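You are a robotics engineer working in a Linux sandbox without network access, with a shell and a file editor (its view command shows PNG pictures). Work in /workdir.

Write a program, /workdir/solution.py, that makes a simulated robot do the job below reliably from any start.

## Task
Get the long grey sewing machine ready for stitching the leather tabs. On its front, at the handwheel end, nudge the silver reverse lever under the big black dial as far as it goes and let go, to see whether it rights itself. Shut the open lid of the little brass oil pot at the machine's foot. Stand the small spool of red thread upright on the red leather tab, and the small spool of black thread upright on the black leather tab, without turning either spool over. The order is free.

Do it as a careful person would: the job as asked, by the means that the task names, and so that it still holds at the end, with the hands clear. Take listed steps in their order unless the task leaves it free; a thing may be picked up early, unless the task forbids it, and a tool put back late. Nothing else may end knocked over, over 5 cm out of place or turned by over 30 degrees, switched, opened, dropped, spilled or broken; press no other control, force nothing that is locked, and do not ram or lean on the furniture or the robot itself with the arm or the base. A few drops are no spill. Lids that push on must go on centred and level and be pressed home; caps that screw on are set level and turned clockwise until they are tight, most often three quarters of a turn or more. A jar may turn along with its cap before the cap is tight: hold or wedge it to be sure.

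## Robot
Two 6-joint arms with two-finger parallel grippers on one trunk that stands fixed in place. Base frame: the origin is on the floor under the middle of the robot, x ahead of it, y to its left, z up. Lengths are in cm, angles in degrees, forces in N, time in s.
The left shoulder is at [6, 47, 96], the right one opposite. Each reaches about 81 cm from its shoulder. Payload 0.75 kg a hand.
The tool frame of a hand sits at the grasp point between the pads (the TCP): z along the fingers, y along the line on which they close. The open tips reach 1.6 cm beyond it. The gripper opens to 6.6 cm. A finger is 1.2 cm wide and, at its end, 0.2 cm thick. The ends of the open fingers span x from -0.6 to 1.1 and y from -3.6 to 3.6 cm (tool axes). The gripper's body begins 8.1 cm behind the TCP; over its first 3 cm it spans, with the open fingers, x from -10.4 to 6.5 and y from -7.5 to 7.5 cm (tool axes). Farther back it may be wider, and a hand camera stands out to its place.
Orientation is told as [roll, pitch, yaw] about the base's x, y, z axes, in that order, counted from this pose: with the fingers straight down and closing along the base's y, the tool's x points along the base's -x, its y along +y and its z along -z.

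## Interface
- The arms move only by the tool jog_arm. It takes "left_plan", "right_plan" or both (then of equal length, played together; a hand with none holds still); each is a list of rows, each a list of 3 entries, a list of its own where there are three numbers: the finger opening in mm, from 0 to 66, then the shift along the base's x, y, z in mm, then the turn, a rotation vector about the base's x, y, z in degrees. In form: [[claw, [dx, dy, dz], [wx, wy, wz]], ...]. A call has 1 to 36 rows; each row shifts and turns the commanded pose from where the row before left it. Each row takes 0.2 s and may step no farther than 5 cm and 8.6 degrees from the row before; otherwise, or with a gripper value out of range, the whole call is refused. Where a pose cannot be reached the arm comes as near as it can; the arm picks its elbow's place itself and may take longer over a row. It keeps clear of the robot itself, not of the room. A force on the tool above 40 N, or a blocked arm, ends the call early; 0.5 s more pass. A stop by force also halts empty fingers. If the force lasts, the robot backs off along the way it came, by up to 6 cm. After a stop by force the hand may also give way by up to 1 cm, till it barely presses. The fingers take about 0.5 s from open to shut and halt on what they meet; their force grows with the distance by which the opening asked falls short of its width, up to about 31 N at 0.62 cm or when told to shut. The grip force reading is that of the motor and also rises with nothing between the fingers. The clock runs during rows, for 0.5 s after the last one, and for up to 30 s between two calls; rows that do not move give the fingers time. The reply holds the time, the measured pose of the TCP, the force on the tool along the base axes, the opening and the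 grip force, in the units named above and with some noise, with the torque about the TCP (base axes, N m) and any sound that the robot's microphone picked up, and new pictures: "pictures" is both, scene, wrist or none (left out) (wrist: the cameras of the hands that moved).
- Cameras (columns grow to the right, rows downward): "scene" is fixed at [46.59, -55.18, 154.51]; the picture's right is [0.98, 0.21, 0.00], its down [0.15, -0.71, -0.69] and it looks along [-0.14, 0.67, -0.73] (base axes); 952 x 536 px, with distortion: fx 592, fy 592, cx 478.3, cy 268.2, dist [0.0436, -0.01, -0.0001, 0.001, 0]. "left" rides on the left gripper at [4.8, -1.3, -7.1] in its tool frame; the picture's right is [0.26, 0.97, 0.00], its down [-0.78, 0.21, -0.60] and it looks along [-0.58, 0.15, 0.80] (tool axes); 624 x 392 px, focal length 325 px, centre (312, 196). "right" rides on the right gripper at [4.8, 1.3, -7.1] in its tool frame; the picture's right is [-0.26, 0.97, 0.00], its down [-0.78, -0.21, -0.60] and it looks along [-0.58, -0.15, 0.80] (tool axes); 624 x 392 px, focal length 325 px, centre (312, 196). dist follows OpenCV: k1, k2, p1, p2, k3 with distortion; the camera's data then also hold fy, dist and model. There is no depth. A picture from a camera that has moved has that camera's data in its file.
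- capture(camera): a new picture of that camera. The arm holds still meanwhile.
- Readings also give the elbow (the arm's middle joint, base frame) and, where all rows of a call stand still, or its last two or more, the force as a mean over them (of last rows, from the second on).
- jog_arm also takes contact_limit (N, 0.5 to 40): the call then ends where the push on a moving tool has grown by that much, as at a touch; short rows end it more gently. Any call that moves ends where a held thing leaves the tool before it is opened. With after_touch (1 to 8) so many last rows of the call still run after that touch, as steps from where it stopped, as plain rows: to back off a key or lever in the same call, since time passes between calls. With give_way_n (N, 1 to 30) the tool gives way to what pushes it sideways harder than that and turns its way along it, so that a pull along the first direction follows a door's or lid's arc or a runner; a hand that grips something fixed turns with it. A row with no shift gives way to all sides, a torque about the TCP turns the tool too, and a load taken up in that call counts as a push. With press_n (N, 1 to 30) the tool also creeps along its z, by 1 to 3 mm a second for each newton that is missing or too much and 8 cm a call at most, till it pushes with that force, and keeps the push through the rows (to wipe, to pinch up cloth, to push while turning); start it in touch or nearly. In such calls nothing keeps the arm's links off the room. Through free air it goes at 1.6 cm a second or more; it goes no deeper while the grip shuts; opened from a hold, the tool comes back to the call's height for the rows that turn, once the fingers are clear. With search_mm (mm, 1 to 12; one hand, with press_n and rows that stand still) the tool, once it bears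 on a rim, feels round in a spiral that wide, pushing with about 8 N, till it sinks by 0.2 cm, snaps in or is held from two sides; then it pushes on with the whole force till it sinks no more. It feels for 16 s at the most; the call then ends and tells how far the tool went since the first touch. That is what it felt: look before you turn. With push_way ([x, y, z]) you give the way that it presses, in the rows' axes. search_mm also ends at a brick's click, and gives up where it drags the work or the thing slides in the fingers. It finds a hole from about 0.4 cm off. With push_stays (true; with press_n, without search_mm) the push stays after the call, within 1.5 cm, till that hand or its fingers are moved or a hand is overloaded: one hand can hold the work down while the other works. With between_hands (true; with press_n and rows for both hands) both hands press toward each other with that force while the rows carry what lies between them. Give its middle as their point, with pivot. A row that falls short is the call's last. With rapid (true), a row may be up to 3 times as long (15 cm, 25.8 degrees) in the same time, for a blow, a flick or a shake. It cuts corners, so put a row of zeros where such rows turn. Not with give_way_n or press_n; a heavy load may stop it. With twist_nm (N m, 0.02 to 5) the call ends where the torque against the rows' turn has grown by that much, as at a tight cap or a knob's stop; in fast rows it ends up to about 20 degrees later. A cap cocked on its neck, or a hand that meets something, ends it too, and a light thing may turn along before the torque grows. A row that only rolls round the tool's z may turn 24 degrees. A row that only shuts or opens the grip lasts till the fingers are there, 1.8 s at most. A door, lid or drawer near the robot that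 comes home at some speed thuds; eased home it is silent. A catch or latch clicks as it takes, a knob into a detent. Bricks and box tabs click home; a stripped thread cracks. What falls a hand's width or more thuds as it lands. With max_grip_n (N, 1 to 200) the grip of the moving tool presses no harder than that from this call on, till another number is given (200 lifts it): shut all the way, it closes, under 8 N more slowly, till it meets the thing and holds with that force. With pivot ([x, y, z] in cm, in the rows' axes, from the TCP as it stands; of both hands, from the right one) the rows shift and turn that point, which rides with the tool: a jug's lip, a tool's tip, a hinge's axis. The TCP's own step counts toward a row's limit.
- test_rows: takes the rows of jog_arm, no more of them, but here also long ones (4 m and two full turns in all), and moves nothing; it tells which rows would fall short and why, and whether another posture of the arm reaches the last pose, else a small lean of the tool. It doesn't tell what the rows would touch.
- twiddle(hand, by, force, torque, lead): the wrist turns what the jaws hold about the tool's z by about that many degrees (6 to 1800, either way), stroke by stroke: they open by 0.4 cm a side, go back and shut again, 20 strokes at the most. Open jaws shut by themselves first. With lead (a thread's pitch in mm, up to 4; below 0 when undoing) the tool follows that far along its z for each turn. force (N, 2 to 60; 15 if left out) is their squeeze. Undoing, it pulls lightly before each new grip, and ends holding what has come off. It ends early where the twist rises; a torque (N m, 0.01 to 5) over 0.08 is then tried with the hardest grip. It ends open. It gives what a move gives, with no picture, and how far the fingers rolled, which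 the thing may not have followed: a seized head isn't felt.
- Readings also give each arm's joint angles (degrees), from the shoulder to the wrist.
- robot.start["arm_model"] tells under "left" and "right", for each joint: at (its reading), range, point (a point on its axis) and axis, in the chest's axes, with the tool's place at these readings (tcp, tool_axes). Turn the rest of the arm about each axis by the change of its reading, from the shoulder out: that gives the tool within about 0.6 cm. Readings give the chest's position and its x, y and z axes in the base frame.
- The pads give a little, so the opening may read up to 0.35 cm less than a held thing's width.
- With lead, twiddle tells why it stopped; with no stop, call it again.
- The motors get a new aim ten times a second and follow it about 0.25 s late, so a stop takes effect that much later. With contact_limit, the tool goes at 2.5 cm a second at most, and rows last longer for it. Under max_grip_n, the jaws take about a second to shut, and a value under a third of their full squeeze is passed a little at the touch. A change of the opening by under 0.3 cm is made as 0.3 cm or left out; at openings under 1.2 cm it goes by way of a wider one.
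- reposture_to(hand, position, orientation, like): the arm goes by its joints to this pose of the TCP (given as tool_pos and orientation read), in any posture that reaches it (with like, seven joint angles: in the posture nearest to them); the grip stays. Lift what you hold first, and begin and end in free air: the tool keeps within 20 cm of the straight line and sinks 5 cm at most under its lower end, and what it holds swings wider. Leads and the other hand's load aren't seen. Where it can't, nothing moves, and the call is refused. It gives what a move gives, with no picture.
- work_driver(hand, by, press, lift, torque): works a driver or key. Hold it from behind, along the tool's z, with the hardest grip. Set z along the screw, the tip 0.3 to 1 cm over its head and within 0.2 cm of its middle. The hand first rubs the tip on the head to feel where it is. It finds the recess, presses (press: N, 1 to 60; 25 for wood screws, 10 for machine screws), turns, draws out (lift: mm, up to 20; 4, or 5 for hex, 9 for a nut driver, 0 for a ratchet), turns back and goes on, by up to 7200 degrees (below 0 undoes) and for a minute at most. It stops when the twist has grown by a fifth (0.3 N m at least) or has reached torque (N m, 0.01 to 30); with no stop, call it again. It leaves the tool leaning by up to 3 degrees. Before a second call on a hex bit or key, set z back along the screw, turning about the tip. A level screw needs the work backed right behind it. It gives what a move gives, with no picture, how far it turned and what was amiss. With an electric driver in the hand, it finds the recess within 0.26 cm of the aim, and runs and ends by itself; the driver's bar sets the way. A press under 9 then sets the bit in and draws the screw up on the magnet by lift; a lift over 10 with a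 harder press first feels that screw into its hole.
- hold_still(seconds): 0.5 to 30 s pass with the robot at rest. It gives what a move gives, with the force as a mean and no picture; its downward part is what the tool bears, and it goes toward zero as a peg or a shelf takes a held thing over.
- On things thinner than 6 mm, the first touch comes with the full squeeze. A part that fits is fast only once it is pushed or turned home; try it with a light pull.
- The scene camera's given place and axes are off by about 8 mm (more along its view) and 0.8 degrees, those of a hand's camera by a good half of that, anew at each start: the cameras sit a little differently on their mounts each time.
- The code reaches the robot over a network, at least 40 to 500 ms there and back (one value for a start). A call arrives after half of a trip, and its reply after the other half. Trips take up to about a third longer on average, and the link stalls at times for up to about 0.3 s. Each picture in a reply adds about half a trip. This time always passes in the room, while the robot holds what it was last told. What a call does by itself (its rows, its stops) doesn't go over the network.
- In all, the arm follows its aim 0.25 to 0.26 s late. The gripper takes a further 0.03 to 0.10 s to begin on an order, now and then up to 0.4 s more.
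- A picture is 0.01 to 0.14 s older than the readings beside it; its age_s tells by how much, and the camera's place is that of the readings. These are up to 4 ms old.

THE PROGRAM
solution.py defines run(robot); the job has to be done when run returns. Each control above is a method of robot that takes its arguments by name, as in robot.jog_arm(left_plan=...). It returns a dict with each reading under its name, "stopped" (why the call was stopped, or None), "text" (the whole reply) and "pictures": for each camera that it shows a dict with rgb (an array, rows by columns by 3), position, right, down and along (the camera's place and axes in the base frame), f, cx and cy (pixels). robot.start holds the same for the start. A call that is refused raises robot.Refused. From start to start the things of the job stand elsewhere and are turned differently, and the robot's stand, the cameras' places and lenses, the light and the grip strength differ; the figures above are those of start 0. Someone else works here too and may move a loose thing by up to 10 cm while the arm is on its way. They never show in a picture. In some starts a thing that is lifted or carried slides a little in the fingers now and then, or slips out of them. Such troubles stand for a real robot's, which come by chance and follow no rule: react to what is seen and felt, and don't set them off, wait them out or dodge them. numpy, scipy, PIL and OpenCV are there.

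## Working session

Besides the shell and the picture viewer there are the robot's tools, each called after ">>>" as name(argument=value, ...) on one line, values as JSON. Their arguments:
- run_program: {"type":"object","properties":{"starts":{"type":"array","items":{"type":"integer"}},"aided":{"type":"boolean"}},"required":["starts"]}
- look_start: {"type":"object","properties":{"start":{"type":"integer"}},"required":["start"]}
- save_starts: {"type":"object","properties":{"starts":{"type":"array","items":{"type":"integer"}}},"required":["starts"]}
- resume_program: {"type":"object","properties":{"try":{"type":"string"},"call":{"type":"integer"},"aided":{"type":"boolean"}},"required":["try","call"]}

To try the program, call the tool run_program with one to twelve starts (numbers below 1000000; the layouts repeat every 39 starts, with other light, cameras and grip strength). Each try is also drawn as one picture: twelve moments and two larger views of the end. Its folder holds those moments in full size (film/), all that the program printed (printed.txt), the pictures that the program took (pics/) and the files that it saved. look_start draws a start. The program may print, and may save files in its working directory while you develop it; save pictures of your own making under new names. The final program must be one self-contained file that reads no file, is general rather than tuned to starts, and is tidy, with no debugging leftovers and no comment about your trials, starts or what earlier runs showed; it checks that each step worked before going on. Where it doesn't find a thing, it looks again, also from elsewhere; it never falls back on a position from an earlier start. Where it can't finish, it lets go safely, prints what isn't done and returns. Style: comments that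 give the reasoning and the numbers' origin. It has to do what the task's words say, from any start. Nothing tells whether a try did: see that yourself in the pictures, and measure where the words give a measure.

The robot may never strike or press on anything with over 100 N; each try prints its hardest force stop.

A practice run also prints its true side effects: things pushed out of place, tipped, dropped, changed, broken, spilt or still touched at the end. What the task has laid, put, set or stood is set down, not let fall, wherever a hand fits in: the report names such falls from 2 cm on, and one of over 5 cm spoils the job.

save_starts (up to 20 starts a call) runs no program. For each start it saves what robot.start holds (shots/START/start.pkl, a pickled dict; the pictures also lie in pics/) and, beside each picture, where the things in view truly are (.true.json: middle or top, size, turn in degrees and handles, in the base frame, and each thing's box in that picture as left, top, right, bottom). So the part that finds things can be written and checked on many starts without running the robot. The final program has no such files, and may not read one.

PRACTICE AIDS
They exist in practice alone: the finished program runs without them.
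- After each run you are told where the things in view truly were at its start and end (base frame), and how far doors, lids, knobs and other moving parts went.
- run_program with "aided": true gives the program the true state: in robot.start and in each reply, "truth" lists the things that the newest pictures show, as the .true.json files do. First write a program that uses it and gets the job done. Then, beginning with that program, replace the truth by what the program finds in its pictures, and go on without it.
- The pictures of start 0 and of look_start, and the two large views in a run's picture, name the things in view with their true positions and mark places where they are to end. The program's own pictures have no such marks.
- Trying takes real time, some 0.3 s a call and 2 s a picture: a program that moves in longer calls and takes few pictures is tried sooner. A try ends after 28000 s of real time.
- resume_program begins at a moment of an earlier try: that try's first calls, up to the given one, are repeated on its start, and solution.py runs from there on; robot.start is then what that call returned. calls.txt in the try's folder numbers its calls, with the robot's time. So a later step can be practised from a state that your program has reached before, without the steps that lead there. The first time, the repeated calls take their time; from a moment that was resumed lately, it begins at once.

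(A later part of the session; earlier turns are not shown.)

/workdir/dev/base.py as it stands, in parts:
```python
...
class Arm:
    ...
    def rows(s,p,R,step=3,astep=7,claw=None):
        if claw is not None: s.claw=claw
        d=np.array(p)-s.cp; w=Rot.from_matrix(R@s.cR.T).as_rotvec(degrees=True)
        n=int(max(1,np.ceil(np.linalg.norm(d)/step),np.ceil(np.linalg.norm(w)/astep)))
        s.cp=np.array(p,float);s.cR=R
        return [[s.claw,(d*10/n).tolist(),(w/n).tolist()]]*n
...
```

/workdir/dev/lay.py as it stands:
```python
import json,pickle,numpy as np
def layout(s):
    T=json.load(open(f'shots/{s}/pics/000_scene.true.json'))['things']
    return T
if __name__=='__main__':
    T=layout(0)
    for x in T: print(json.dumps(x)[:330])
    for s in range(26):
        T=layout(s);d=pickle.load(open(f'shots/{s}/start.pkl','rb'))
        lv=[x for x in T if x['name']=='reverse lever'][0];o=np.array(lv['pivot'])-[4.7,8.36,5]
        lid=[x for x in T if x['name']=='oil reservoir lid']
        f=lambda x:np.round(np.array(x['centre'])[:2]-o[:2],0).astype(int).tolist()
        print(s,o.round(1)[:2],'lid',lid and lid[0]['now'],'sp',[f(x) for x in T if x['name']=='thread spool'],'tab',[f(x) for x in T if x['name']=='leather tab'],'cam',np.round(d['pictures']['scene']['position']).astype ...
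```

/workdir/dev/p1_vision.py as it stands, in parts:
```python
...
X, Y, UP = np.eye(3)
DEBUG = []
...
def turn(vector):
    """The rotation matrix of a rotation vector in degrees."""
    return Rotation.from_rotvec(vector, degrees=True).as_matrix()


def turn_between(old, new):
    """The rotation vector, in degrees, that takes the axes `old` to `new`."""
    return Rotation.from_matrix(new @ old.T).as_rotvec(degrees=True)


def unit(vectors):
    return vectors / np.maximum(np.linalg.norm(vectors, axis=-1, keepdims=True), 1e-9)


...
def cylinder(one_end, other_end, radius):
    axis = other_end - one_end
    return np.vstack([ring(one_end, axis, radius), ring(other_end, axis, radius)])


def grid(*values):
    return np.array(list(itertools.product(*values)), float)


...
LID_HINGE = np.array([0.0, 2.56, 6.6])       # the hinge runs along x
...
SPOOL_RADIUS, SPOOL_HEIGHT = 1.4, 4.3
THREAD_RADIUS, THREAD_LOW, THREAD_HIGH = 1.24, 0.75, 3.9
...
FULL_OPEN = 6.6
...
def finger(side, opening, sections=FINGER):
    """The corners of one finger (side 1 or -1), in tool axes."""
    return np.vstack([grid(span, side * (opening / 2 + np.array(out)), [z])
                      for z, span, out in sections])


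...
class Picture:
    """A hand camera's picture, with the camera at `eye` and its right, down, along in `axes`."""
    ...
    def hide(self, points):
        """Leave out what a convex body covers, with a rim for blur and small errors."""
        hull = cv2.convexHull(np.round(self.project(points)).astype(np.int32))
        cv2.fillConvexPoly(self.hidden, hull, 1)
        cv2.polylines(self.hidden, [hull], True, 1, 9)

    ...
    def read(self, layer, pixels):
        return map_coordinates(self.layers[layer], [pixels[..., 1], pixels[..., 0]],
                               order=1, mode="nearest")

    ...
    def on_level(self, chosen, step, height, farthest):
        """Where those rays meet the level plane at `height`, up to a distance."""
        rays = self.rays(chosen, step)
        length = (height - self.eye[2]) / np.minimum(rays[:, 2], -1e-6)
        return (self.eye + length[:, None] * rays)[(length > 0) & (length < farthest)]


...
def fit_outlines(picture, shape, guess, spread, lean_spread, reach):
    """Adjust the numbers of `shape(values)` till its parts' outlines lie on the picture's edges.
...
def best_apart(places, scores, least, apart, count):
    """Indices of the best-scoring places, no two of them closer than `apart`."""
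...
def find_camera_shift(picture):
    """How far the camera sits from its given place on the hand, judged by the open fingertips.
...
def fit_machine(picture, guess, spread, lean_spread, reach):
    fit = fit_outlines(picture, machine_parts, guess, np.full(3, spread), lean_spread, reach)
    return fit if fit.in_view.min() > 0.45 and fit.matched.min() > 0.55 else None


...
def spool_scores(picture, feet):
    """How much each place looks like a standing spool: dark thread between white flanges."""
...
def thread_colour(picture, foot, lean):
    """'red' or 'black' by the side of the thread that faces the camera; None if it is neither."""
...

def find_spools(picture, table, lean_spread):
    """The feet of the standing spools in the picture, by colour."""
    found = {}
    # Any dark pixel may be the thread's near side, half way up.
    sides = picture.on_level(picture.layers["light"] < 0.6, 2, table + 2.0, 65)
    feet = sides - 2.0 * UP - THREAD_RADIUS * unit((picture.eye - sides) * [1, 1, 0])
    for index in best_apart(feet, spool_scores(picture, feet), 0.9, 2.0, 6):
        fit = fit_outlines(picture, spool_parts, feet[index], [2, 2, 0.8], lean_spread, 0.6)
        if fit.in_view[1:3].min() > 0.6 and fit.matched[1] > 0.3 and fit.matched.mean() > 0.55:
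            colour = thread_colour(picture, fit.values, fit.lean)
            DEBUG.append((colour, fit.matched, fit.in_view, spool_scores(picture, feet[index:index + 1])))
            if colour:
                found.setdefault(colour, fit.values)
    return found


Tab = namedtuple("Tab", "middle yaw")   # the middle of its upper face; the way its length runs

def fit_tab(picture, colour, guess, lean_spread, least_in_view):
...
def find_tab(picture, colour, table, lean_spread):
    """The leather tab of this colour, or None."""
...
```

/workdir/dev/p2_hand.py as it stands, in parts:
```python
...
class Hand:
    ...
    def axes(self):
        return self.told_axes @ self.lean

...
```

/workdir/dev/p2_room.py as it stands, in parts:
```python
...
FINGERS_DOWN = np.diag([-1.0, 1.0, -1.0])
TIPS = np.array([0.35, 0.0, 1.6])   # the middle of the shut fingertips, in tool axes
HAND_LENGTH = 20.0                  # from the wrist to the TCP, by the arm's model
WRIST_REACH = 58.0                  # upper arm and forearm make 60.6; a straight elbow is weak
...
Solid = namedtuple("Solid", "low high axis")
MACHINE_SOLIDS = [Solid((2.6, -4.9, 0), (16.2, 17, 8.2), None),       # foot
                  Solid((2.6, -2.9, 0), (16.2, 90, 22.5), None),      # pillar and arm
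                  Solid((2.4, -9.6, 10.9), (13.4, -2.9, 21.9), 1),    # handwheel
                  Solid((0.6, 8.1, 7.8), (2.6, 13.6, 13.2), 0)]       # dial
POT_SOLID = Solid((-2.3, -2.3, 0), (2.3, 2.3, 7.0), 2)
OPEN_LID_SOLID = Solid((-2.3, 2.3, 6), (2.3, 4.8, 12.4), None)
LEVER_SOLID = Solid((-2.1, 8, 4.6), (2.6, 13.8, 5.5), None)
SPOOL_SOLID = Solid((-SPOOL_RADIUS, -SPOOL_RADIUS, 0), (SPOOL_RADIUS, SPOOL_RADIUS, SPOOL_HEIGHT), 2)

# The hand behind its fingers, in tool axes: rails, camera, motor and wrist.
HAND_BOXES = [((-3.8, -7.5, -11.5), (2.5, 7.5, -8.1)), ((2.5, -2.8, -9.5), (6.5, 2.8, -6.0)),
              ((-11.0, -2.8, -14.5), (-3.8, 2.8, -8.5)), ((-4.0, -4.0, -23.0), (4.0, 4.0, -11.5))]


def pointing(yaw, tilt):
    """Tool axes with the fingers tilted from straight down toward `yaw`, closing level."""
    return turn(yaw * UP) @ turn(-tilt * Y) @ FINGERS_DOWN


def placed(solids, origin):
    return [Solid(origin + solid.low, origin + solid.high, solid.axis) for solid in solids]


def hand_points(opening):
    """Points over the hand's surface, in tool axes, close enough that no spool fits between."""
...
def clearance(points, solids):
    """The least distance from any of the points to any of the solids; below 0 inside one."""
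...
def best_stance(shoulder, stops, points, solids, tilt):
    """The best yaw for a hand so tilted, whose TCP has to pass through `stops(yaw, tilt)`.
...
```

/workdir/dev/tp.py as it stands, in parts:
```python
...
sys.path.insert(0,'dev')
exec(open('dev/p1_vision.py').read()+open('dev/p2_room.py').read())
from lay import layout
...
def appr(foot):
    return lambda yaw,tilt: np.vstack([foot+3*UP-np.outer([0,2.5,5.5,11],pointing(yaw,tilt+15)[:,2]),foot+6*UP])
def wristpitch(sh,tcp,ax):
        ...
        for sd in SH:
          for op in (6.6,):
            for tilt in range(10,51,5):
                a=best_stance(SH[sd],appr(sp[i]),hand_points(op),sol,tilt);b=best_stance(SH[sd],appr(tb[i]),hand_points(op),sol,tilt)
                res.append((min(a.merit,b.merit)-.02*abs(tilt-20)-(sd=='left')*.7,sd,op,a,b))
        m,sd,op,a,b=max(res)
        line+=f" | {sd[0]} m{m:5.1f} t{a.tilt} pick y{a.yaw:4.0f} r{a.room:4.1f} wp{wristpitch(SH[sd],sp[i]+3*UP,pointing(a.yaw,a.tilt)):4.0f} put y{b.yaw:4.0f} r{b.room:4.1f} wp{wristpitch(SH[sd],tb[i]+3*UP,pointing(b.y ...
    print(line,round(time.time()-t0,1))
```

View /workdir/view/z.png

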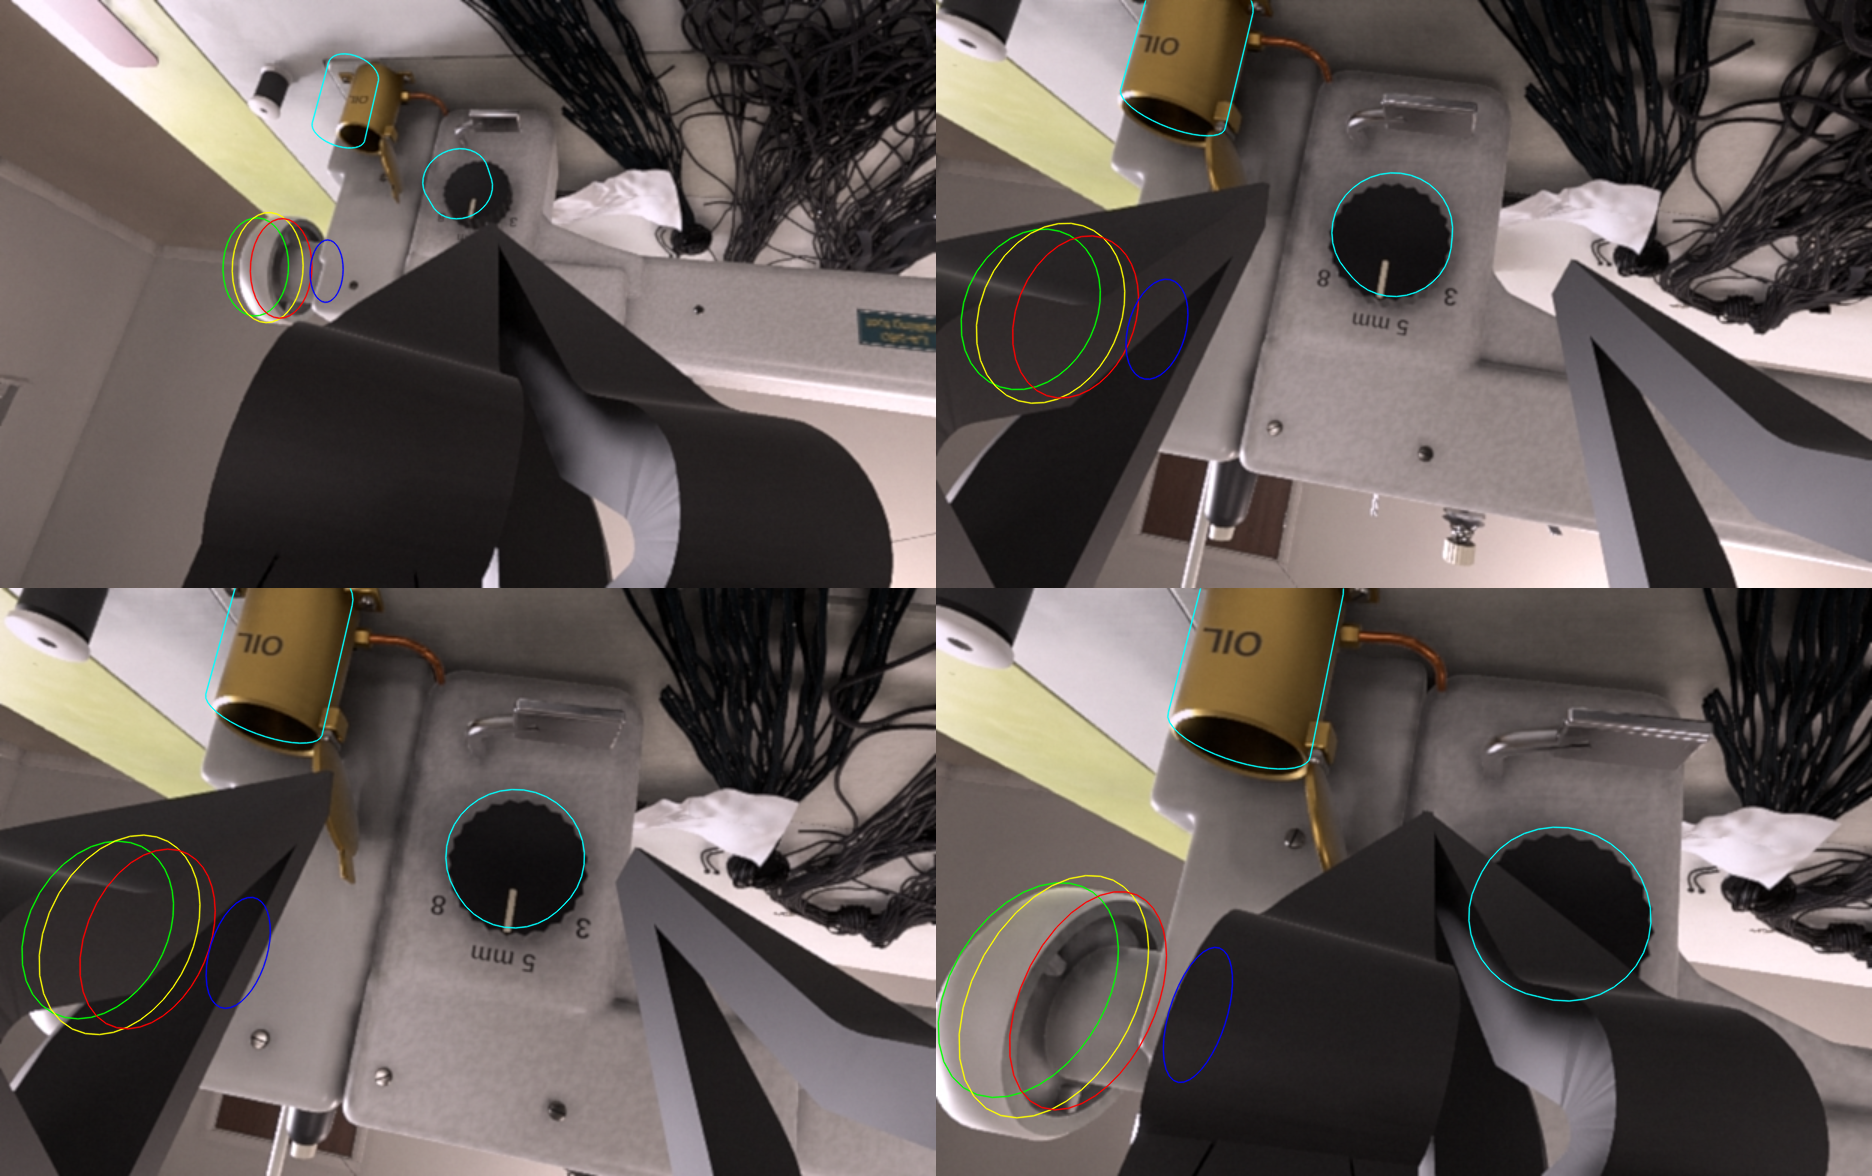

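```bash
cd /workdir; python3 - <<'E'
s=open('dev/p2_room.py').read()
s=s.replace("""                  Solid((2.4, -9.6, 10.9), (13.4, -2.9, 21.9), 1),    # handwheel
""","""                  Solid((2.5, -10.8, 11), (13.3, -7.6, 21.8), 1),     # handwheel
                  Solid((4.7, -7.6, 13.2), (11.1, -2.9, 19.6), 1),    # its hub
""")
s=s.replace("""# The hand behind its fingers, in tool axes: rails, camera, motor and wrist.
HAND_BOXES = [((-3.8, -7.5, -11.5), (2.5, 7.5, -8.1)), ((2.5, -2.8, -9.5), (6.5, 2.8, -6.0)),
              ((-11.0, -2.8, -14.5), (-3.8, 2.8, -8.5)), ((-4.0, -4.0, -23.0), (4.0, 4.0, -11.5))]
""","""# The hand behind its fingers, in tool axes.
HAND_BOXES = [((-3.8, -7.5, -11.5), (2.5, 7.5, -8.1)),       # rails
              ((2.5, -2.8, -9.5), (6.5, 2.8, -6.6)),         # camera
              ((-9.6, -2.3, -14.0), (-3.8, 2.3, -8.9)),      # the housing opposite it
              ((-10.7, -2.3, -13.0), (-9.6, 2.3, -10.6)),    # and that housing's nose
              ((-4.0, -4.0, -23.0), (4.0, 4.0, -11.5))]      # wrist
""")
open('dev/p2_room.py','w').write(s)
s=open('dev/tp.py').read()
s=s.replace("range(10,51,5)","range(10,61,5)").replace("for op in (6.6,)","for op in (6.6,5)").replace("-(sd=='left')*.7","-(sd=='left')*.7-(op<6)*.3-.15*max(tilt-50,0)").replace("{sd[0]} m","{sd[0]}{op:.0f} m").replace("pointing(yaw,tilt+15)","pointing(yaw,min(tilt+15,60))")
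open('dev/tp.py','w').write(s)
E
python3 dev/tp.py
```

```text
656
 0 | r7 m  3.0 t20 pick y  50 r 9.6 wp  38 put y  36 r10.9 wp  36 | r7 m  1.7 t50 pick y  53 r 2.5 wp  12 put y  64 r 5.1 wp   0 1.2
 1 | r7 m  3.0 t20 pick y  41 r 7.1 wp  53 put y  31 r15.7 wp  39 | r7 m  2.6 t35 pick y  52 r 4.8 wp  38 put y  56 r 8.4 wp  34 0.7
 2 | r7 m  3.0 t20 pick y  26 r 3.4 wp  45 put y  43 r12.5 wp  31 | r7 m  2.7 t20 pick y  26 r 2.9 wp  50 put y  60 r13.0 wp  56 0.6
 3 | r7 m  3.0 t20 pick y  45 r 4.1 wp  36 put y  34 r 5.5 wp  39 | r7 m  2.8 t15 pick y  56 r 3.3 wp  51 put y  64 r12.5 wp  60 1.6
 4 | r7 m  3.0 t20 pick y  39 r 7.0 wp  40 put y  58 r 8.0 wp  38 | r7 m  2.8 t30 pick y  49 r 4.0 wp  34 put y  66 r13.2 wp  42 0.7
 5 | r7 m  2.2 t50 pick y  49 r 3.1 wp  18 put y  47 r21.1 wp -19 | r7 m  2.7 t35 pick y  55 r 6.0 wp  35 put y  66 r13.5 wp  33 0.7
 6 | r7 m  3.0 t20 pick y  47 r13.8 wp  30 put y  32 r15.6 wp  26 | r7 m  2.2 t30 pick y  25 r 2.7 wp  38 put y  59 r 4.3 wp  23 1.4
 7 | r7 m  2.9 t25 pick y  26 r 3.5 wp  36 put y  34 r 6.5 wp  19 | r7 m  3.0 t20 pick y  43 r10.1 wp  32 put y  59 r13.1 wp  38 0.6
 8 | r7 m  3.0 t20 pick y  40 r 3.4 wp  40 put y  40 r15.7 wp  28 | r7 m  1.7 t20 pick y  44 r 1.7 wp  48 put y  62 r12.1 wp  44 1.5
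 9 | r7 m  0.1 t45 pick y  57 r 0.9 wp  21 put y  48 r12.4 wp -11 | r7 m  2.4 t35 pick y  44 r 2.8 wp  19 put y  59 r14.0 wp  15 1.7
10 | r7 m  0.0 t60 pick y  50 r 2.5 wp -13 put y  43 r 6.3 wp -35 | r7 m  3.0 t20 pick y  54 r13.8 wp  38 put y  64 r12.8 wp  51 1.0
11 | r7 m  0.5 t35 pick y  62 r 1.4 wp  44 put y  49 r 6.4 wp  20 | r7 m  2.6 t35 pick y  49 r 3.2 wp  30 put y  62 r13.8 wp  37 1.0
12 | r7 m  2.6 t35 pick y  42 r 3.1 wp  37 put y  35 r13.9 wp  12 | r7 m  2.8 t30 pick y  40 r 3.3 wp  42 put y  56 r14.0 wp  43 0.4
13 | r7 m  3.0 t20 pick y  41 r14.3 wp  27 put y  54 r 6.6 wp  34 | r7 m  3.0 t20 pick y  50 r 7.6 wp  44 put y  64 r12.8 wp  51 0.5
14 | r7 m  3.0 t20 pick y  32 r 6.8 wp  46 put y  49 r 9.3 wp  40 | r7 m  2.7 t30 pick y  53 r 3.0 wp  44 put y  64 r13.3 wp  34 0.6
15 | r7 m  2.9 t25 pick y  39 r 3.2 wp  38 put y  41 r 4.9 wp  28 | r7 m  3.0 t20 pick y  51 r 5.2 wp  42 put y  64 r12.8 wp  51 0.7
16 | r7 m  3.0 t20 pick y  32 r10.2 wp  39 put y  43 r 9.4 wp  31 | r7 m  3.0 t20 pick y  57 r13.9 wp  41 put y  64 r12.8 wp  51 0.5
17 | r7 m  3.0 t20 pick y  34 r 6.7 wp  39 put y  38 r14.5 wp  30 | r7 m  2.8 t30 pick y  44 r 3.0 wp  33 put y  64 r13.3 wp  34 0.6
18 | r7 m  3.0 t20 pick y  55 r18.6 wp  31 put y  45 r19.6 wp  28 | r7 m  0.3 t50 pick y  45 r 0.9 wp  11 put y  64 r 3.9 wp   0 1.0
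19 | r7 m  3.0 t20 pick y  57 r 6.6 wp  36 put y  48 r12.7 wp  31 | r7 m  2.3 t20 pick y  59 r 2.7 wp  47 put y  66 r 8.1 wp  62 1.3
20 | r7 m  2.1 t50 pick y  11 r 3.1 wp -20 put y  44 r 3.4 wp -22 | r7 m  3.0 t20 pick y  29 r13.8 wp  27 put y  59 r13.1 wp  38 0.8
21 | r7 m  2.9 t20 pick y  47 r 3.4 wp  31 put y  44 r 6.9 wp  28 | r7 m  2.4 t15 pick y  73 r 3.2 wp  46 put y  64 r12.5 wp  60 1.1
22 | r7 m  3.0 t20 pick y  33 r13.6 wp  33 put y  41 r 7.0 wp  40 | r7 m  2.6 t35 pick y  44 r 3.2 wp  38 put y  64 r13.6 wp  25 0.5
23 | r7 m  3.0 t20 pick y  26 r13.2 wp  28 put y  44 r10.9 wp  29 | r7 m  3.0 t20 pick y  44 r 4.7 wp  42 put y  59 r13.1 wp  38 0.5
24 | r7 m  3.0 t20 pick y  32 r15.9 wp  26 put y  52 r11.3 wp  33 | r7 m  2.6 t40 pick y  37 r 3.7 wp  13 put y  62 r14.1 wp  11 0.8
25 | r7 m  3.0 t20 pick y  26 r 5.2 wp  47 put y  46 r 4.0 wp  43 | r7 m  2.8 t30 pick y  37 r 3.3 wp  33 put y  58 r13.9 wp  31 0.5
```

```bash
cd /workdir; git init -q 2>/dev/null; cp dev/p2_hand.py dev/old_hand.py; rm dev/p2_hand.py; cat > dev/p3_hand.py <<'E'


# ---------------------------------------------------------------------------------------------
# The hands
# ---------------------------------------------------------------------------------------------

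class Trouble(Exception):
    """A step cannot go on; the text says why."""


class Hand:
    """One arm with its camera. Axes given to it and taken from it are the hand's true ones."""

    def __init__(self, robot, side):
        self.robot, self.side = robot, side
        start = robot.start
        self.shoulder = np.add(start["chest position"], start["arm_model"][side]["point"][1])
        self.lean = np.eye(3)           # from the axes that the motors tell to the true ones
        self.lean_spread = 3.0          # how well that is known: 2 to 6 degrees to begin with
        self.camera_shift, self.camera_match = np.zeros(3), 0.0
        self.palest = None
        self.opening = FULL_OPEN
        self.note(start)
        self.aim, self.aim_axes = self.tcp, self.told_axes
        self.picture_in(start)

    def note(self, reply):
        LOG.append((self.side, reply))  # DEBUG
        self.reply = reply
        self.tcp = np.array(reply[self.side + "_tool_pos"], float)
        angles = reply[self.side + "_orientation"]
        self.told_axes = Rotation.from_euler("xyz", angles, degrees=True).as_matrix() @ FINGERS_DOWN
        self.width = reply[self.side + "_gripper_width"]
        self.force = np.array(reply[self.side + "_wrist_force"], float)

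    @property
    def axes(self):
        return self.told_axes @ self.lean

    @property
    def tips(self):
        return self.tcp + self.axes @ TIPS

    def picture_in(self, reply):
        data = reply["pictures"][self.side]
        eye = self.told_axes.T @ (data["position"] - self.tcp)
        view = np.array([data["right"], data["down"], data["along"]]) @ self.told_axes
        if self.camera_match < 0.85 and self.width > FULL_OPEN - 0.1:
            # The fingers stay dark while the ground behind them changes, so the palest value
            # that each pixel has had shows them best.
            self.palest = data["rgb"] if self.palest is None else np.maximum(self.palest, data["rgb"])
            shift, match = find_camera_shift(Picture(dict(data, rgb=self.palest), eye, view, np.zeros(3)))
            if match > self.camera_match:
                self.camera_shift, self.camera_match = shift, match
            dbg(self.side, "camera", shift, match)
        picture = Picture(data, self.tcp + self.axes @ (eye + self.camera_shift), view @ self.axes.T, self.tcp)
        for side in (1, -1):
            picture.hide(self.tcp + finger(side, self.width) @ self.axes.T)
        keep_picture(self, reply)  # DEBUG
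        return picture

    def look(self):
        # A resting row, unlike capture, brings the hand's pose along with the picture.
        self.play(self.rest_rows(1), pictures="wrist")
        return self.picture_in(self.reply)

    def learn_lean(self, fit):
        self.lean = self.told_axes.T @ turn(fit.lean) @ self.axes
        self.lean_spread = 1.5

    def play(self, rows, **options):
        """Run rows, 36 to a call."""
        for first in range(0, len(rows), 36):
            self.note(self.robot.jog_arm(**{self.side + "_plan": rows[first:first + 36]}, **options))
            dbg_jog(self)
            if self.reply["stopped"]:
                self.aim, self.aim_axes = self.tcp, self.told_axes
                raise Trouble(f"the {self.side} hand was stopped ({self.reply['stopped']})")

    def rows_to(self, position, axes=None, step=3.0):
        """Rows for a straight move of the commanded pose, `step` cm and 6 degrees at most each."""
        told = self.aim_axes if axes is None else axes @ self.lean.T
        shift, rotation = position - self.aim, turn_between(self.aim_axes, told)
        count = int(max(1, np.ceil(np.linalg.norm(shift) / step), np.ceil(np.linalg.norm(rotation) / 6)))
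        self.aim, self.aim_axes = np.array(position, float), told
        return [[10 * self.opening, (10 * shift / count).tolist(), (rotation / count).tolist()]] * count

    def rest_rows(self, count):
        return [[10 * self.opening, [0, 0, 0], [0, 0, 0]]] * count

    def go(self, position, axes=None, step=3.0):
        self.play(self.rows_to(position, axes, step))

    def settle(self, position, within, axes=None):
        """Bring the hand itself there: the soft joints trail, so the command moves by the miss."""
        for _ in range(4):
            miss = position - self.tcp
            if np.linalg.norm(miss) < within:
                return
            if np.linalg.norm(self.aim - self.tcp) > 4.0:   # friction alone holds back 2.5 at most
                raise Trouble(f"something holds the {self.side} hand back")
            # Sticking joints come loose with a jerk, so the command goes a little short.
            self.go(self.aim + miss - 0.08 * unit(miss), axes, step=0.8)

    def press_down(self, step, beyond, lowest):
        """Sink till the command has gone `beyond` cm farther without the hand; False if it sinks
        to the height `lowest` instead. The arm yields 9 N a cm, and unlike the force reading,
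        the stalling is not blurred by the joints' friction."""
        height, command = self.tcp[2], min(self.aim[2], self.tcp[2] - 0.3)
        while self.tcp[2] > lowest:
            if command - self.aim[2] > beyond - 0.01 or self.force[2] > 32:   # calls end at 40 N
                return True
            self.go(self.aim - step * UP, step=0.25)
            if self.tcp[2] < height - 0.1:
                height, command = self.tcp[2], self.aim[2]
        return False

    def grip(self, opening, **options):
        self.opening = opening
        self.play(self.rest_rows(1), **options)
E
cat > dev/p0_debug.py <<'E'


import pickle, time
LOG, PICS, NOTES = [], [], []
def dbg(*a):
    print(*[np.round(x, 2).tolist() if isinstance(x, (np.ndarray, float)) else x for x in a])
TRUE = {}
def truth_line(rep):
    o = []
    for x in rep.get("truth", []):
        if x["name"] in ("reverse lever", "oil reservoir lid"):
            o.append(f"{x['name'][:3]}={x['now']}")
        if x["name"] == "thread spool":
            o.append(f"sp{x['centre']}t{x['tilt']}".replace(" ", ""))
    return " ".join(o)
def dbg_jog(h):
    r = h.reply
    dbg("  jog", h.side[0], len(LOG) - 2, "t", r["time_s"], "tcp", h.tcp, "lag", h.aim - h.tcp, "rot", np.round(turn_between(h.told_axes, h.aim_axes)).astype(int), "F", np.round(h.force).astype(int), "w", h.width,
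        "j", np.round(r[h.side + "_joint angles"][4:]).astype(int), r["stopped"] or "", [l for l in r["text"].split("\n") if "sound" in l or "hear" in l] or "", truth_line(r))
def keep_picture(h, reply):
    r = dict(reply); r["pictures"] = {h.side: dict(reply["pictures"][h.side])}
    PICS.append((h.side, r, h.camera_shift, h.lean, len(LOG) - 2, {}))
def tag(**k):
    PICS[-1][-1].update(k)
def dump():
    for p in PICS:
        c = p[1]["pictures"][p[0]]
        c["rgb"] = cv2.imencode(".png", c["rgb"])[1]
    pickle.dump(([(s, {k: v for k, v in r.items() if k != "pictures"}) for s, r in LOG], PICS), open("log.pkl", "wb"))
E
cat > dev/p4_task.py <<'E'


# ---------------------------------------------------------------------------------------------
# The job
# ---------------------------------------------------------------------------------------------

COLOURS = ("red", "black")
GRIP_HEIGHT = 3.0     # on the spool's axis: above its centre of mass, the tips well off the table
CARRY_HEIGHT = 2.2    # of the spool's foot: over tabs and bed plate, yet a slip does little harm
GRIP_FORCE = 15.0
PUSH_TILT = 48        # for lever and lid: steeper, the hand's housing nears the machine's front

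# Views for finding the machine, over the robot's own deck: the TCP, the yaw and the tilt.
MACHINE_VIEWS = [((30, 26, 110), -25, 22), ((30, 16, 110), -5, 22), ((28, 8, 112), -15, 15),
                 ((28, 34, 112), -15, 28), ((26, 20, 112), -45, 15), ((28, 40, 112), 10, 22)]
# Views over the table at the handwheel end, told from the machine: the TCP, the yaw and the tilt.
TABLE_VIEWS = [((-22, -16, 22), 50, 15), ((-24, -30, 24), 25, 10), ((-14, -26, 24), 20, 15),
               ((-28, -14, 24), 30, 0), ((-16, -14, 20), 20, 20), ((-30, -36, 26), 30, 0),
               ((-6, -34, 24), 60, 15), ((-24, -6, 22), 55, 15)]

Plan = namedtuple("Plan", "merit colour hand pick put")


def way_in(yaw, tilt):
    """The direction in which a hand closes in on a spool. It is a little flatter than the
    fingers, which keeps the whole spool in the camera's view."""
    return pointing(yaw, min(tilt + 15, 60))[:, 2]


def stops_at(foot):
    """Where the TCP comes by in taking or leaving a spool that stands on `foot`."""
    grip = foot + GRIP_HEIGHT * UP
    return lambda yaw, tilt: np.vstack([grip - np.outer([0, 2.5, 5.5, 11], way_in(yaw, tilt)),
                                        grip + (CARRY_HEIGHT + 0.8) * UP])


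class Job:
    def __init__(self, robot):
        self.left, self.right = Hand(robot, "left"), Hand(robot, "right")
        self.machine = None
        self.lid_shut = False
        self.spools, self.tabs = {}, {}
        self.standing = set()

    # ----- Getting about -----

    def solids(self, but=None):
        fixed = MACHINE_SOLIDS + [POT_SOLID, LEVER_SOLID] + ([] if self.lid_shut else [OPEN_LID_SOLID])
        return placed(fixed, self.machine) + [placed([SPOOL_SOLID], foot)[0]
                                              for colour, foot in self.spools.items() if colour != but]

    def route(self, hand, position, axes, points, solids):
        """Poses about 4 cm apart on the shortest way there, with at most one corner, that leaves
        2.5 cm of room, or as much as its ends do."""
        rotation = turn_between(hand.axes, axes)
        wanted = min(2.5, *(clearance(at + points @ way.T, solids) - 0.3
                            for at, way in ((hand.tcp, hand.axes), (position, axes))))
        middle = (hand.tcp + position) / 2
        corners = middle + grid(np.arange(-20, 21, 4), np.arange(-20, 21, 4), [0])
        lengths = np.linalg.norm(corners - hand.tcp, axis=1) + np.linalg.norm(corners - position, axis=1)
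        best, best_room = None, -np.inf
        for index in np.argsort(lengths + 0.01 * np.linalg.norm(corners - middle, axis=1)):
            legs = [np.linspace(a, b, int(np.linalg.norm(b - a) / 4) + 2)[1:]
                    for a, b in ((hand.tcp, corners[index]), (corners[index], position))]
            path = np.vstack([hand.tcp, *legs])
            gone = np.r_[0, np.cumsum(np.linalg.norm(np.diff(path, axis=0), axis=1) + 1e-6)]
            turned = turn(np.outer(gone / gone[-1], rotation)) @ hand.axes
            wrists = path - HAND_LENGTH * turned[:, :, 2] - hand.shoulder
            reach = np.linalg.norm(wrists, axis=1)
            if reach.max() > max(WRIST_REACH, reach[0], reach[-1]) + 0.5 or reach.min() < min(17, reach[0], reach[-1]):
                continue
            cloud = path[:, None] + points @ np.transpose(turned, (0, 2, 1))
            room = clearance(np.vstack([cloud, (cloud[1:] + cloud[:-1]) / 2]), solids)
            if room > best_room:
                best, best_room = list(zip(path[1:], turned[1:])), room
            if room >= wanted:
                break
        if best_room < min(wanted, 0.5):
            raise Trouble(f"there is no free way for the {hand.side} hand")
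        dbg("route", corners[index] - middle, "room", best_room, wanted)
        return best

    def travel(self, hand, position, axes):
        poses = self.route(hand, position, axes, hand_points(hand.opening), self.solids())
        hand.play([row for pose in poses for row in hand.rows_to(*pose, step=4.0)])

    def park(self, hand):
        """Over the robot's own deck, in front of the shoulder: clear of table and other arm."""
        position = hand.shoulder + [24, 0, 16]
        if np.linalg.norm(hand.aim - position) > 3:
            if self.machine is None:
                hand.go(position, pointing(0, 0), step=4.0)
            else:
                self.travel(hand, position, pointing(0, 0))

    # ----- The machine -----

    def find_machine(self):
        hand = self.left
        for position, yaw, tilt in MACHINE_VIEWS:
            hand.go(np.array(position, float), pointing(yaw, tilt), step=4.0)
            fit = find_machine(hand.look(), hand.lean_spread)
            tag(kind="findmachine", fit=fit and tuple(fit))
            if fit:
                self.machine = fit.values
                hand.learn_lean(fit)
                dbg("M", self.machine, fit.lean, fit.in_view, fit.matched)
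                return
        raise Trouble("the oil pot and the dial were not found")

    def sight_machine(self, hand, offset, axes):
        """Look at pot and dial from this place near them. Gives the picture."""
        for aside in (0, 2, -2):
            self.travel(hand, self.machine + offset + aside * Y, axes)
            picture = hand.look()
            fit = fit_machine(picture, self.machine, 1.5, hand.lean_spread + 0.5, 1.2) \
                or find_machine(picture, hand.lean_spread)
            tag(kind="sight", fit=fit and tuple(fit))
            if fit:
                self.machine = fit.values
                hand.learn_lean(fit)
                dbg("M", self.machine, fit.lean, fit.in_view, fit.matched)
                return hand.picture_in(hand.reply)
        raise Trouble("the oil pot and the dial were lost from sight")

    def pushing_axes(self, tips):
        """The left hand's axes for bringing its shut fingertips to these places on the machine."""
        def stops(yaw, tilt):
            return self.machine + tips - pointing(yaw, tilt) @ TIPS
        solids = placed(MACHINE_SOLIDS, self.machine)
        stance = best_stance(self.left.shoulder, stops, hand_points(0)[hand_points(0)[:, 2] < -2], solids, PUSH_TILT)
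        dbg("stance", stance)
        if stance.room < 0.5:
            raise Trouble("the left hand has no room there")
        return pointing(stance.yaw, stance.tilt)

    def try_lever(self):
        hand = self.left
        # The fingertips land a little short of the paddle's middle: they creep inward under load.
        spot = np.array([-1.1, 11.86, 5.8])
        axes = self.pushing_axes(np.array([spot - 2.3 * UP, spot + 2.5 * UP]))
        hand.grip(FULL_OPEN)
        self.sight_machine(hand, [-12, 12, 15], pointing(-15, 45))
        self.sight_machine(hand, [-9, 10.5, 13], pointing(-15, 45))
        hand.go(self.machine + spot + [-1, 0, 2.5] - axes @ TIPS, axes, step=1.5)
        picture = hand.look()
        fit = fit_outlines(picture, machine_parts, self.machine, np.full(3, 0.7), 0.7, 0.8)
        dbg("M", fit.values, fit.lean, fit.in_view, fit.matched)
        tag(kind="before", fit=tuple(fit))
        if fit.matched[1] > 0.5:
            self.machine = fit.values
        hand.grip(0)
        touch = self.machine + spot - hand.axes @ TIPS
        hand.settle(touch + 0.9 * UP, 0.3)
        dbg("tips", hand.tips - self.machine)
        stalled = hand.press_down(0.5, 1.0, touch[2] - 3.3)
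        dbg("tips", hand.tips - self.machine, stalled)
        hand.look()
        tag(kind="down", machine=self.machine)
        hand.go(touch + [-1, 0, 4], step=0.7)
        hand.grip(FULL_OPEN)
        hand.look()
        tag(kind="after", machine=self.machine)

    def shut_lid(self):
        hand = self.left
        # The lid reaches 5.9 from its hinge; the fingertips push it at 4, a little on the near side.
        angles = np.radians([120, 100, 85, 70, 55, 40, 30])
        arc = LID_HINGE + np.c_[np.full(len(angles), -0.4), -4 * np.cos(angles), 4 * np.sin(angles)]
        behind = np.array([-0.4, 6.3, 10.3])
        axes = self.pushing_axes(np.vstack([behind, arc, arc[-1] - 1.5 * UP]))
        self.sight_machine(hand, [-9, 8, 13], pointing(-15, 45))
        hand.grip(0)
        hand.go(self.machine + behind + [-3.5, 0, 1] - axes @ TIPS, axes, step=1.5)
        origin = self.machine - hand.axes @ TIPS
        hand.settle(origin + behind, 0.35)
        dbg("tips", hand.tips - self.machine)
        lag = (hand.aim - hand.tcp) * [1, 0, 0]
        hand.play([row for point in arc for row in hand.rows_to(origin + point + lag - 0.3 * Y, step=0.5)])
        stalled = hand.press_down(0.5, 1.5, origin[2] + 6.0)
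        dbg("tips", hand.tips - self.machine, stalled)
        hand.go(hand.tcp + [-1, 0, 4], step=1.0)
        hand.go(hand.aim + [-5, 3, 2], step=1.5)
        hand.grip(FULL_OPEN)
        self.lid_shut = True
        self.sight_machine(hand, [-9, 6, 12], pointing(-15, 45))
        tag(kind="lid")

    # ----- The spools -----

    def search(self, hand, picture):
        """Note the spools and tabs that this picture shows and that are not known yet."""
        table = self.machine[2]
        spools = find_spools(picture, table, hand.lean_spread)
        for colour in COLOURS:
            if colour in spools:
                self.spools.setdefault(colour, spools[colour])
            if colour not in self.tabs:
                tab = find_tab(picture, colour, table, hand.lean_spread)
                if tab:
                    self.tabs[colour] = tab
        dbg("search", {c: np.round(f, 1).tolist() for c, f in spools.items()}, {c: np.round([*t.middle, t.yaw], 1).tolist() for c, t in self.tabs.items()})
        tag(kind="search", spools=spools, tabs={c: tuple(t) for c, t in self.tabs.items()}, table=table)

    def survey(self):
        hand = self.right
        for offset, yaw, tilt in TABLE_VIEWS:
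            if len(self.spools) == len(self.tabs) == 2:
                return
            self.park(self.left)
            self.travel(hand, self.machine + offset, pointing(yaw, tilt))
            self.search(hand, hand.look())

    def plan(self, colour):
        """The best hand and stances. The tilt stays the same, so the spool stays upright."""
        plans, points, solids = [], hand_points(FULL_OPEN), self.solids(but=colour)
        for hand in (self.right, self.left):
            for tilt in range(10, 61, 5):
                pick, put = (best_stance(hand.shoulder, stops_at(foot), points, solids, tilt)
                             for foot in (self.spools[colour], self.tabs[colour].middle))
                # 20 degrees show the spool well; from 50 on the camera comes near the table.
                cost = 0.02 * abs(tilt - 20) + 0.12 * max(tilt - 50, 0) + (hand is self.left)
                plans.append(Plan(min(pick.merit, put.merit) - cost, colour, hand, pick, put))
        return max(plans, key=lambda plan: plan.merit)

    def sight_spool(self, hand, colour, leeway):
        """Take a new look at a spool. It is trouble if it stands over `leeway` from where it did."""
        picture = hand.look()
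        before = self.spools.pop(colour)
        foot = fit_spool(picture, colour, before, 0.7)
        if foot is None:
            foot = find_spools(picture, self.machine[2], 1.0).get(colour)
        tag(kind="spool", colour=colour, before=before, foot=foot)
        dbg("spool", colour, before, foot)
        if foot is not None:
            self.spools[colour] = foot
        if foot is None or np.linalg.norm(foot - before) > leeway:
            raise Trouble(f"the {colour} spool is not where it was")
        return picture

    def take(self, plan):
        hand, colour = plan.hand, plan.colour
        axes, way = pointing(plan.pick.yaw, plan.pick.tilt), way_in(plan.pick.yaw, plan.pick.tilt)
        self.travel(hand, self.spools[colour] + GRIP_HEIGHT * UP - 11 * way, axes)
        self.sight_spool(hand, colour, 3.0)
        hand.go(self.spools[colour] + GRIP_HEIGHT * UP - 5.5 * way, step=1.5)
        self.sight_spool(hand, colour, 1.5)
        for _ in range(3):
            hand.settle(self.spools[colour] + GRIP_HEIGHT * UP, 0.3)
            self.sight_spool(hand, colour, 1.2)
            miss = self.spools[colour] + GRIP_HEIGHT * UP - hand.tcp
            dbg("miss", miss @ hand.axes)
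            if np.linalg.norm(miss) < 0.4:
                break
        hand.grip(0, max_grip_n=GRIP_FORCE)
        hand.look()
        tag(kind="held", colour=colour, foot=self.spools[colour])
        self.check_hold(hand, colour)

    def check_hold(self, hand, colour):
        if not 1.9 < hand.width < 3.2:
            raise Trouble(f"the {colour} spool is not in the fingers")

    def carry(self, plan, foot):
        hand, colour = plan.hand, plan.colour
        axes = pointing(plan.put.yaw, plan.put.tilt)
        held = hand.axes.T @ (foot - hand.tcp)
        height = hand.tcp[2] + CARRY_HEIGHT
        hand.settle(np.r_[hand.tcp[:2], height], 0.7)
        self.check_hold(hand, colour)
        points = np.vstack([hand_points(hand.width), held + cylinder(0 * UP, SPOOL_HEIGHT * hand.axes[2], SPOOL_RADIUS)])
        ahead = turn(plan.put.yaw * UP) @ X
        over = self.tabs[colour].middle - axes @ held - (plan.put.tilt / 4 - 2) * ahead
        for position, turned in self.route(hand, np.r_[over[:2], height], axes, points, self.solids()):
            hand.go(np.r_[position[:2], hand.aim[2] + 0.7 * (height - hand.tcp[2])], turned, step=1.5)
            self.check_hold(hand, colour)
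        picture = hand.look()
        picture.hide(hand.tcp + points[-72:] @ hand.axes.T)
        tab = fit_tab(picture, colour, self.tabs[colour], 1.0, 0.25)
        tag(kind="tab", colour=colour, before=tuple(self.tabs[colour]), tab=tab and tuple(tab), held=held)
        dbg("tab", self.tabs[colour], tab)
        if tab:
            self.tabs[colour] = tab
        rest = self.tabs[colour].middle - hand.axes @ held
        hand.settle(np.r_[rest[:2], height], 0.5)
        hand.look()
        tag(kind="over", colour=colour, tab=tuple(self.tabs[colour]), held=held)
        hand.settle(rest + 1.0 * UP, 0.4)
        stalled = hand.press_down(0.35, 0.7, rest[2] - 1.2)
        dbg("down", hand.tcp - rest, stalled)
        hand.look()
        tag(kind="setdown", colour=colour, tab=tuple(self.tabs[colour]), held=held)
        self.spools[colour] = hand.tcp + hand.axes @ held
        hand.go(np.r_[hand.aim[:2], hand.tcp[2] - 0.3])
        hand.grip(FULL_OPEN)
        self.withdraw(hand, way_in(plan.put.yaw, plan.put.tilt))
        picture = self.sight_spool(hand, colour, 2.0)
        tab = fit_tab(picture, colour, self.tabs[colour], 1.0, 0.4)
        tag(tab=tab and tuple(tab))
        dbg("after", tab, tab and self.spools[colour] - tab.middle)
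        self.standing.add(colour)

    def withdraw(self, hand, way):
        # Friction holds a rising arm 1.5 below its command, so the command rises by that first.
        start = hand.tcp + 1.5 * UP
        hand.play(hand.rows_to(start, step=0.8) + hand.rows_to(start - 11 * way, step=1.5))

    def stand_spools(self):
        self.park(self.left)
        self.sight_machine(self.right, [-15, -8, 17], pointing(35, 35))
        for _ in range(6):
            self.survey()
            plans = [self.plan(colour) for colour in COLOURS
                     if colour not in self.standing and colour in self.spools and colour in self.tabs]
            if not plans:
                return
            plan = max(plans, key=lambda plan: plan.merit)
            dbg("PLAN", plan.colour, plan.hand.side, np.round(plan.pick, 1), np.round(plan.put, 1))
            self.park(self.left if plan.hand is self.right else self.right)
            try:
                self.take(plan)
                self.carry(plan, self.spools.pop(plan.colour))
            except Trouble as trouble:
                print(trouble)
                plan.hand.grip(FULL_OPEN)
                self.withdraw(plan.hand, way_in(plan.pick.yaw, plan.pick.tilt))
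                self.spools.pop(plan.colour, None)


def run(robot):
    try:
        job = Job(robot)
        job.park(job.right)
        job.find_machine()
        job.try_lever()
        job.shut_lid()
        job.stand_spools()
        job.park(job.right)
        job.park(job.left)
    finally:
        dump()
E
python3 - <<'E'
s=open('/workdir/dev/p1_vision.py').read()
old=s[s.index("def find_spools("):s.index("Tab = namedtuple")]
new='''def fit_spool(picture, colour, guess, lean_spread):
    """The foot of the spool of this colour, if it stands about there; else None."""
    fit = fit_outlines(picture, spool_parts, guess, [2, 2, 0.8], lean_spread, 0.6)
    DEBUG.append((colour, fit.matched, fit.in_view))
    shaped = fit.in_view[1:3].min() > 0.6 and fit.matched[1] > 0.3 and fit.matched.mean() > 0.55
    return fit.values if shaped and thread_colour(picture, fit.values, fit.lean) == colour else None


def find_spools(picture, table, lean_spread):
    """The feet of the standing spools in the picture, by colour."""
    found = {}
    # Any dark pixel may be the thread's near side, half way up.
    sides = picture.on_level(picture.layers["light"] < 0.6, 2, table + 2.0, 65)
    feet = sides - 2.0 * UP - THREAD_RADIUS * unit((picture.eye - sides) * [1, 1, 0])
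    for index in best_apart(feet, spool_scores(picture, feet), 0.9, 2.0, 6):
        colour = thread_colour(picture, feet[index], None)
        if colour and colour not in found:
            foot = fit_spool(picture, colour, feet[index], lean_spread)
            if foot is not None:
                found[colour] = foot
    return found


'''
open('/workdir/dev/p1_vision.py','w').write(s.replace(old,new))
E
cat > dev/build.sh <<'E'
#!/bin/sh
cd /workdir; cat dev/p1_vision.py dev/p0_debug.py dev/p2_room.py dev/p3_hand.py dev/p4_task.py > solution.py; python3 -c "import ast;ast.parse(open('solution.py').read())"
E
chmod +x dev/build.sh; dev/build.sh; rm -rf .git; python3 - <<'E'
exec(open('/workdir/solution.py').read())
for o in ([53.3,6.6,82],[63.3,6.6,82],[53.3,-3.4,82],[58.3,-3.4,82],[58.3,11.6,82],[63.3,1.6,82]):
    j=Job.__new__(Job);j.machine=np.array(o);j.left=type('H',(),{'shoulder':np.array([6,47,96.])})
    spot = np.array([-1.1, 11.86, 5.8])
    angles = np.radians([120, 100, 85, 70, 55, 40, 30])
    arc = LID_HINGE + np.c_[np.full(len(angles), -0.4), -4 * np.cos(angles), 4 * np.sin(angles)]
    print(o)
    for t in (np.array([spot - 2.3 * UP, spot + 2.5 * UP]),np.vstack([[-0.4, 6.3, 10.3], arc, arc[-1] - 1.5 * UP])):
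        try:j.pushing_axes(t)
        except Trouble as e:print(e)
E
```

```text
[53.3, 6.6, 82]
stance Stance(merit=2.7, room=np.float64(3.0681087500305124), yaw=np.float64(-12.243140663303215), tilt=48)
stance Stance(merit=np.float64(2.532484956431742), room=np.float64(2.9824849564317417), yaw=np.float64(-6.582402005470534), tilt=48)
[63.3, 6.6, 82]
stance Stance(merit=np.float64(2.7628343191962355), room=np.float64(2.9128343191962354), yaw=np.float64(-17.321161431003457), tilt=48)
stance Stance(merit=np.float64(2.272666432062924), room=np.float64(2.422666432062924), yaw=np.float64(-21.36336980667452), tilt=48)
[53.3, -3.4, 82]
stance Stance(merit=2.55, room=np.float64(3.1095000826211594), yaw=np.float64(-10.424481342888917), tilt=48)
stance Stance(merit=np.float64(1.9908793037418853), room=np.float64(2.3349210241759604), yaw=np.float64(-23.82608559017988), tilt=48)
[58.3, -3.4, 82]
stance Stance(merit=np.float64(2.6073129964670856), room=np.float64(2.9073129964670854), yaw=np.float64(-17.48961274012094), tilt=48)
stance Stance(merit=np.float64(1.3300781842089622), room=np.float64(2.1013650730883104), yaw=np.float64(-30.880663526567595), tilt=48)
[58.3, 11.6, 82]
stance Stance(merit=np.float64(2.835005993290852), room=np.float64(2.985005993290852), yaw=np.float64(-15.103221725143893), tilt=48)
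stance Stance(merit=np.float64(2.560629996443556), room=np.float64(2.860629996443556), yaw=np.float64(-9.735111553539337), tilt=48)
[63.3, 1.6, 82]
stance Stance(merit=2.7, room=np.float64(3.0905484949015625), yaw=np.float64(-11.262438361962477), tilt=48)
stance Stance(merit=np.float64(1.4220154273789398), room=np.float64(2.2958010920764718), yaw=np.float64(-24.949647755891768), tilt=48)
```

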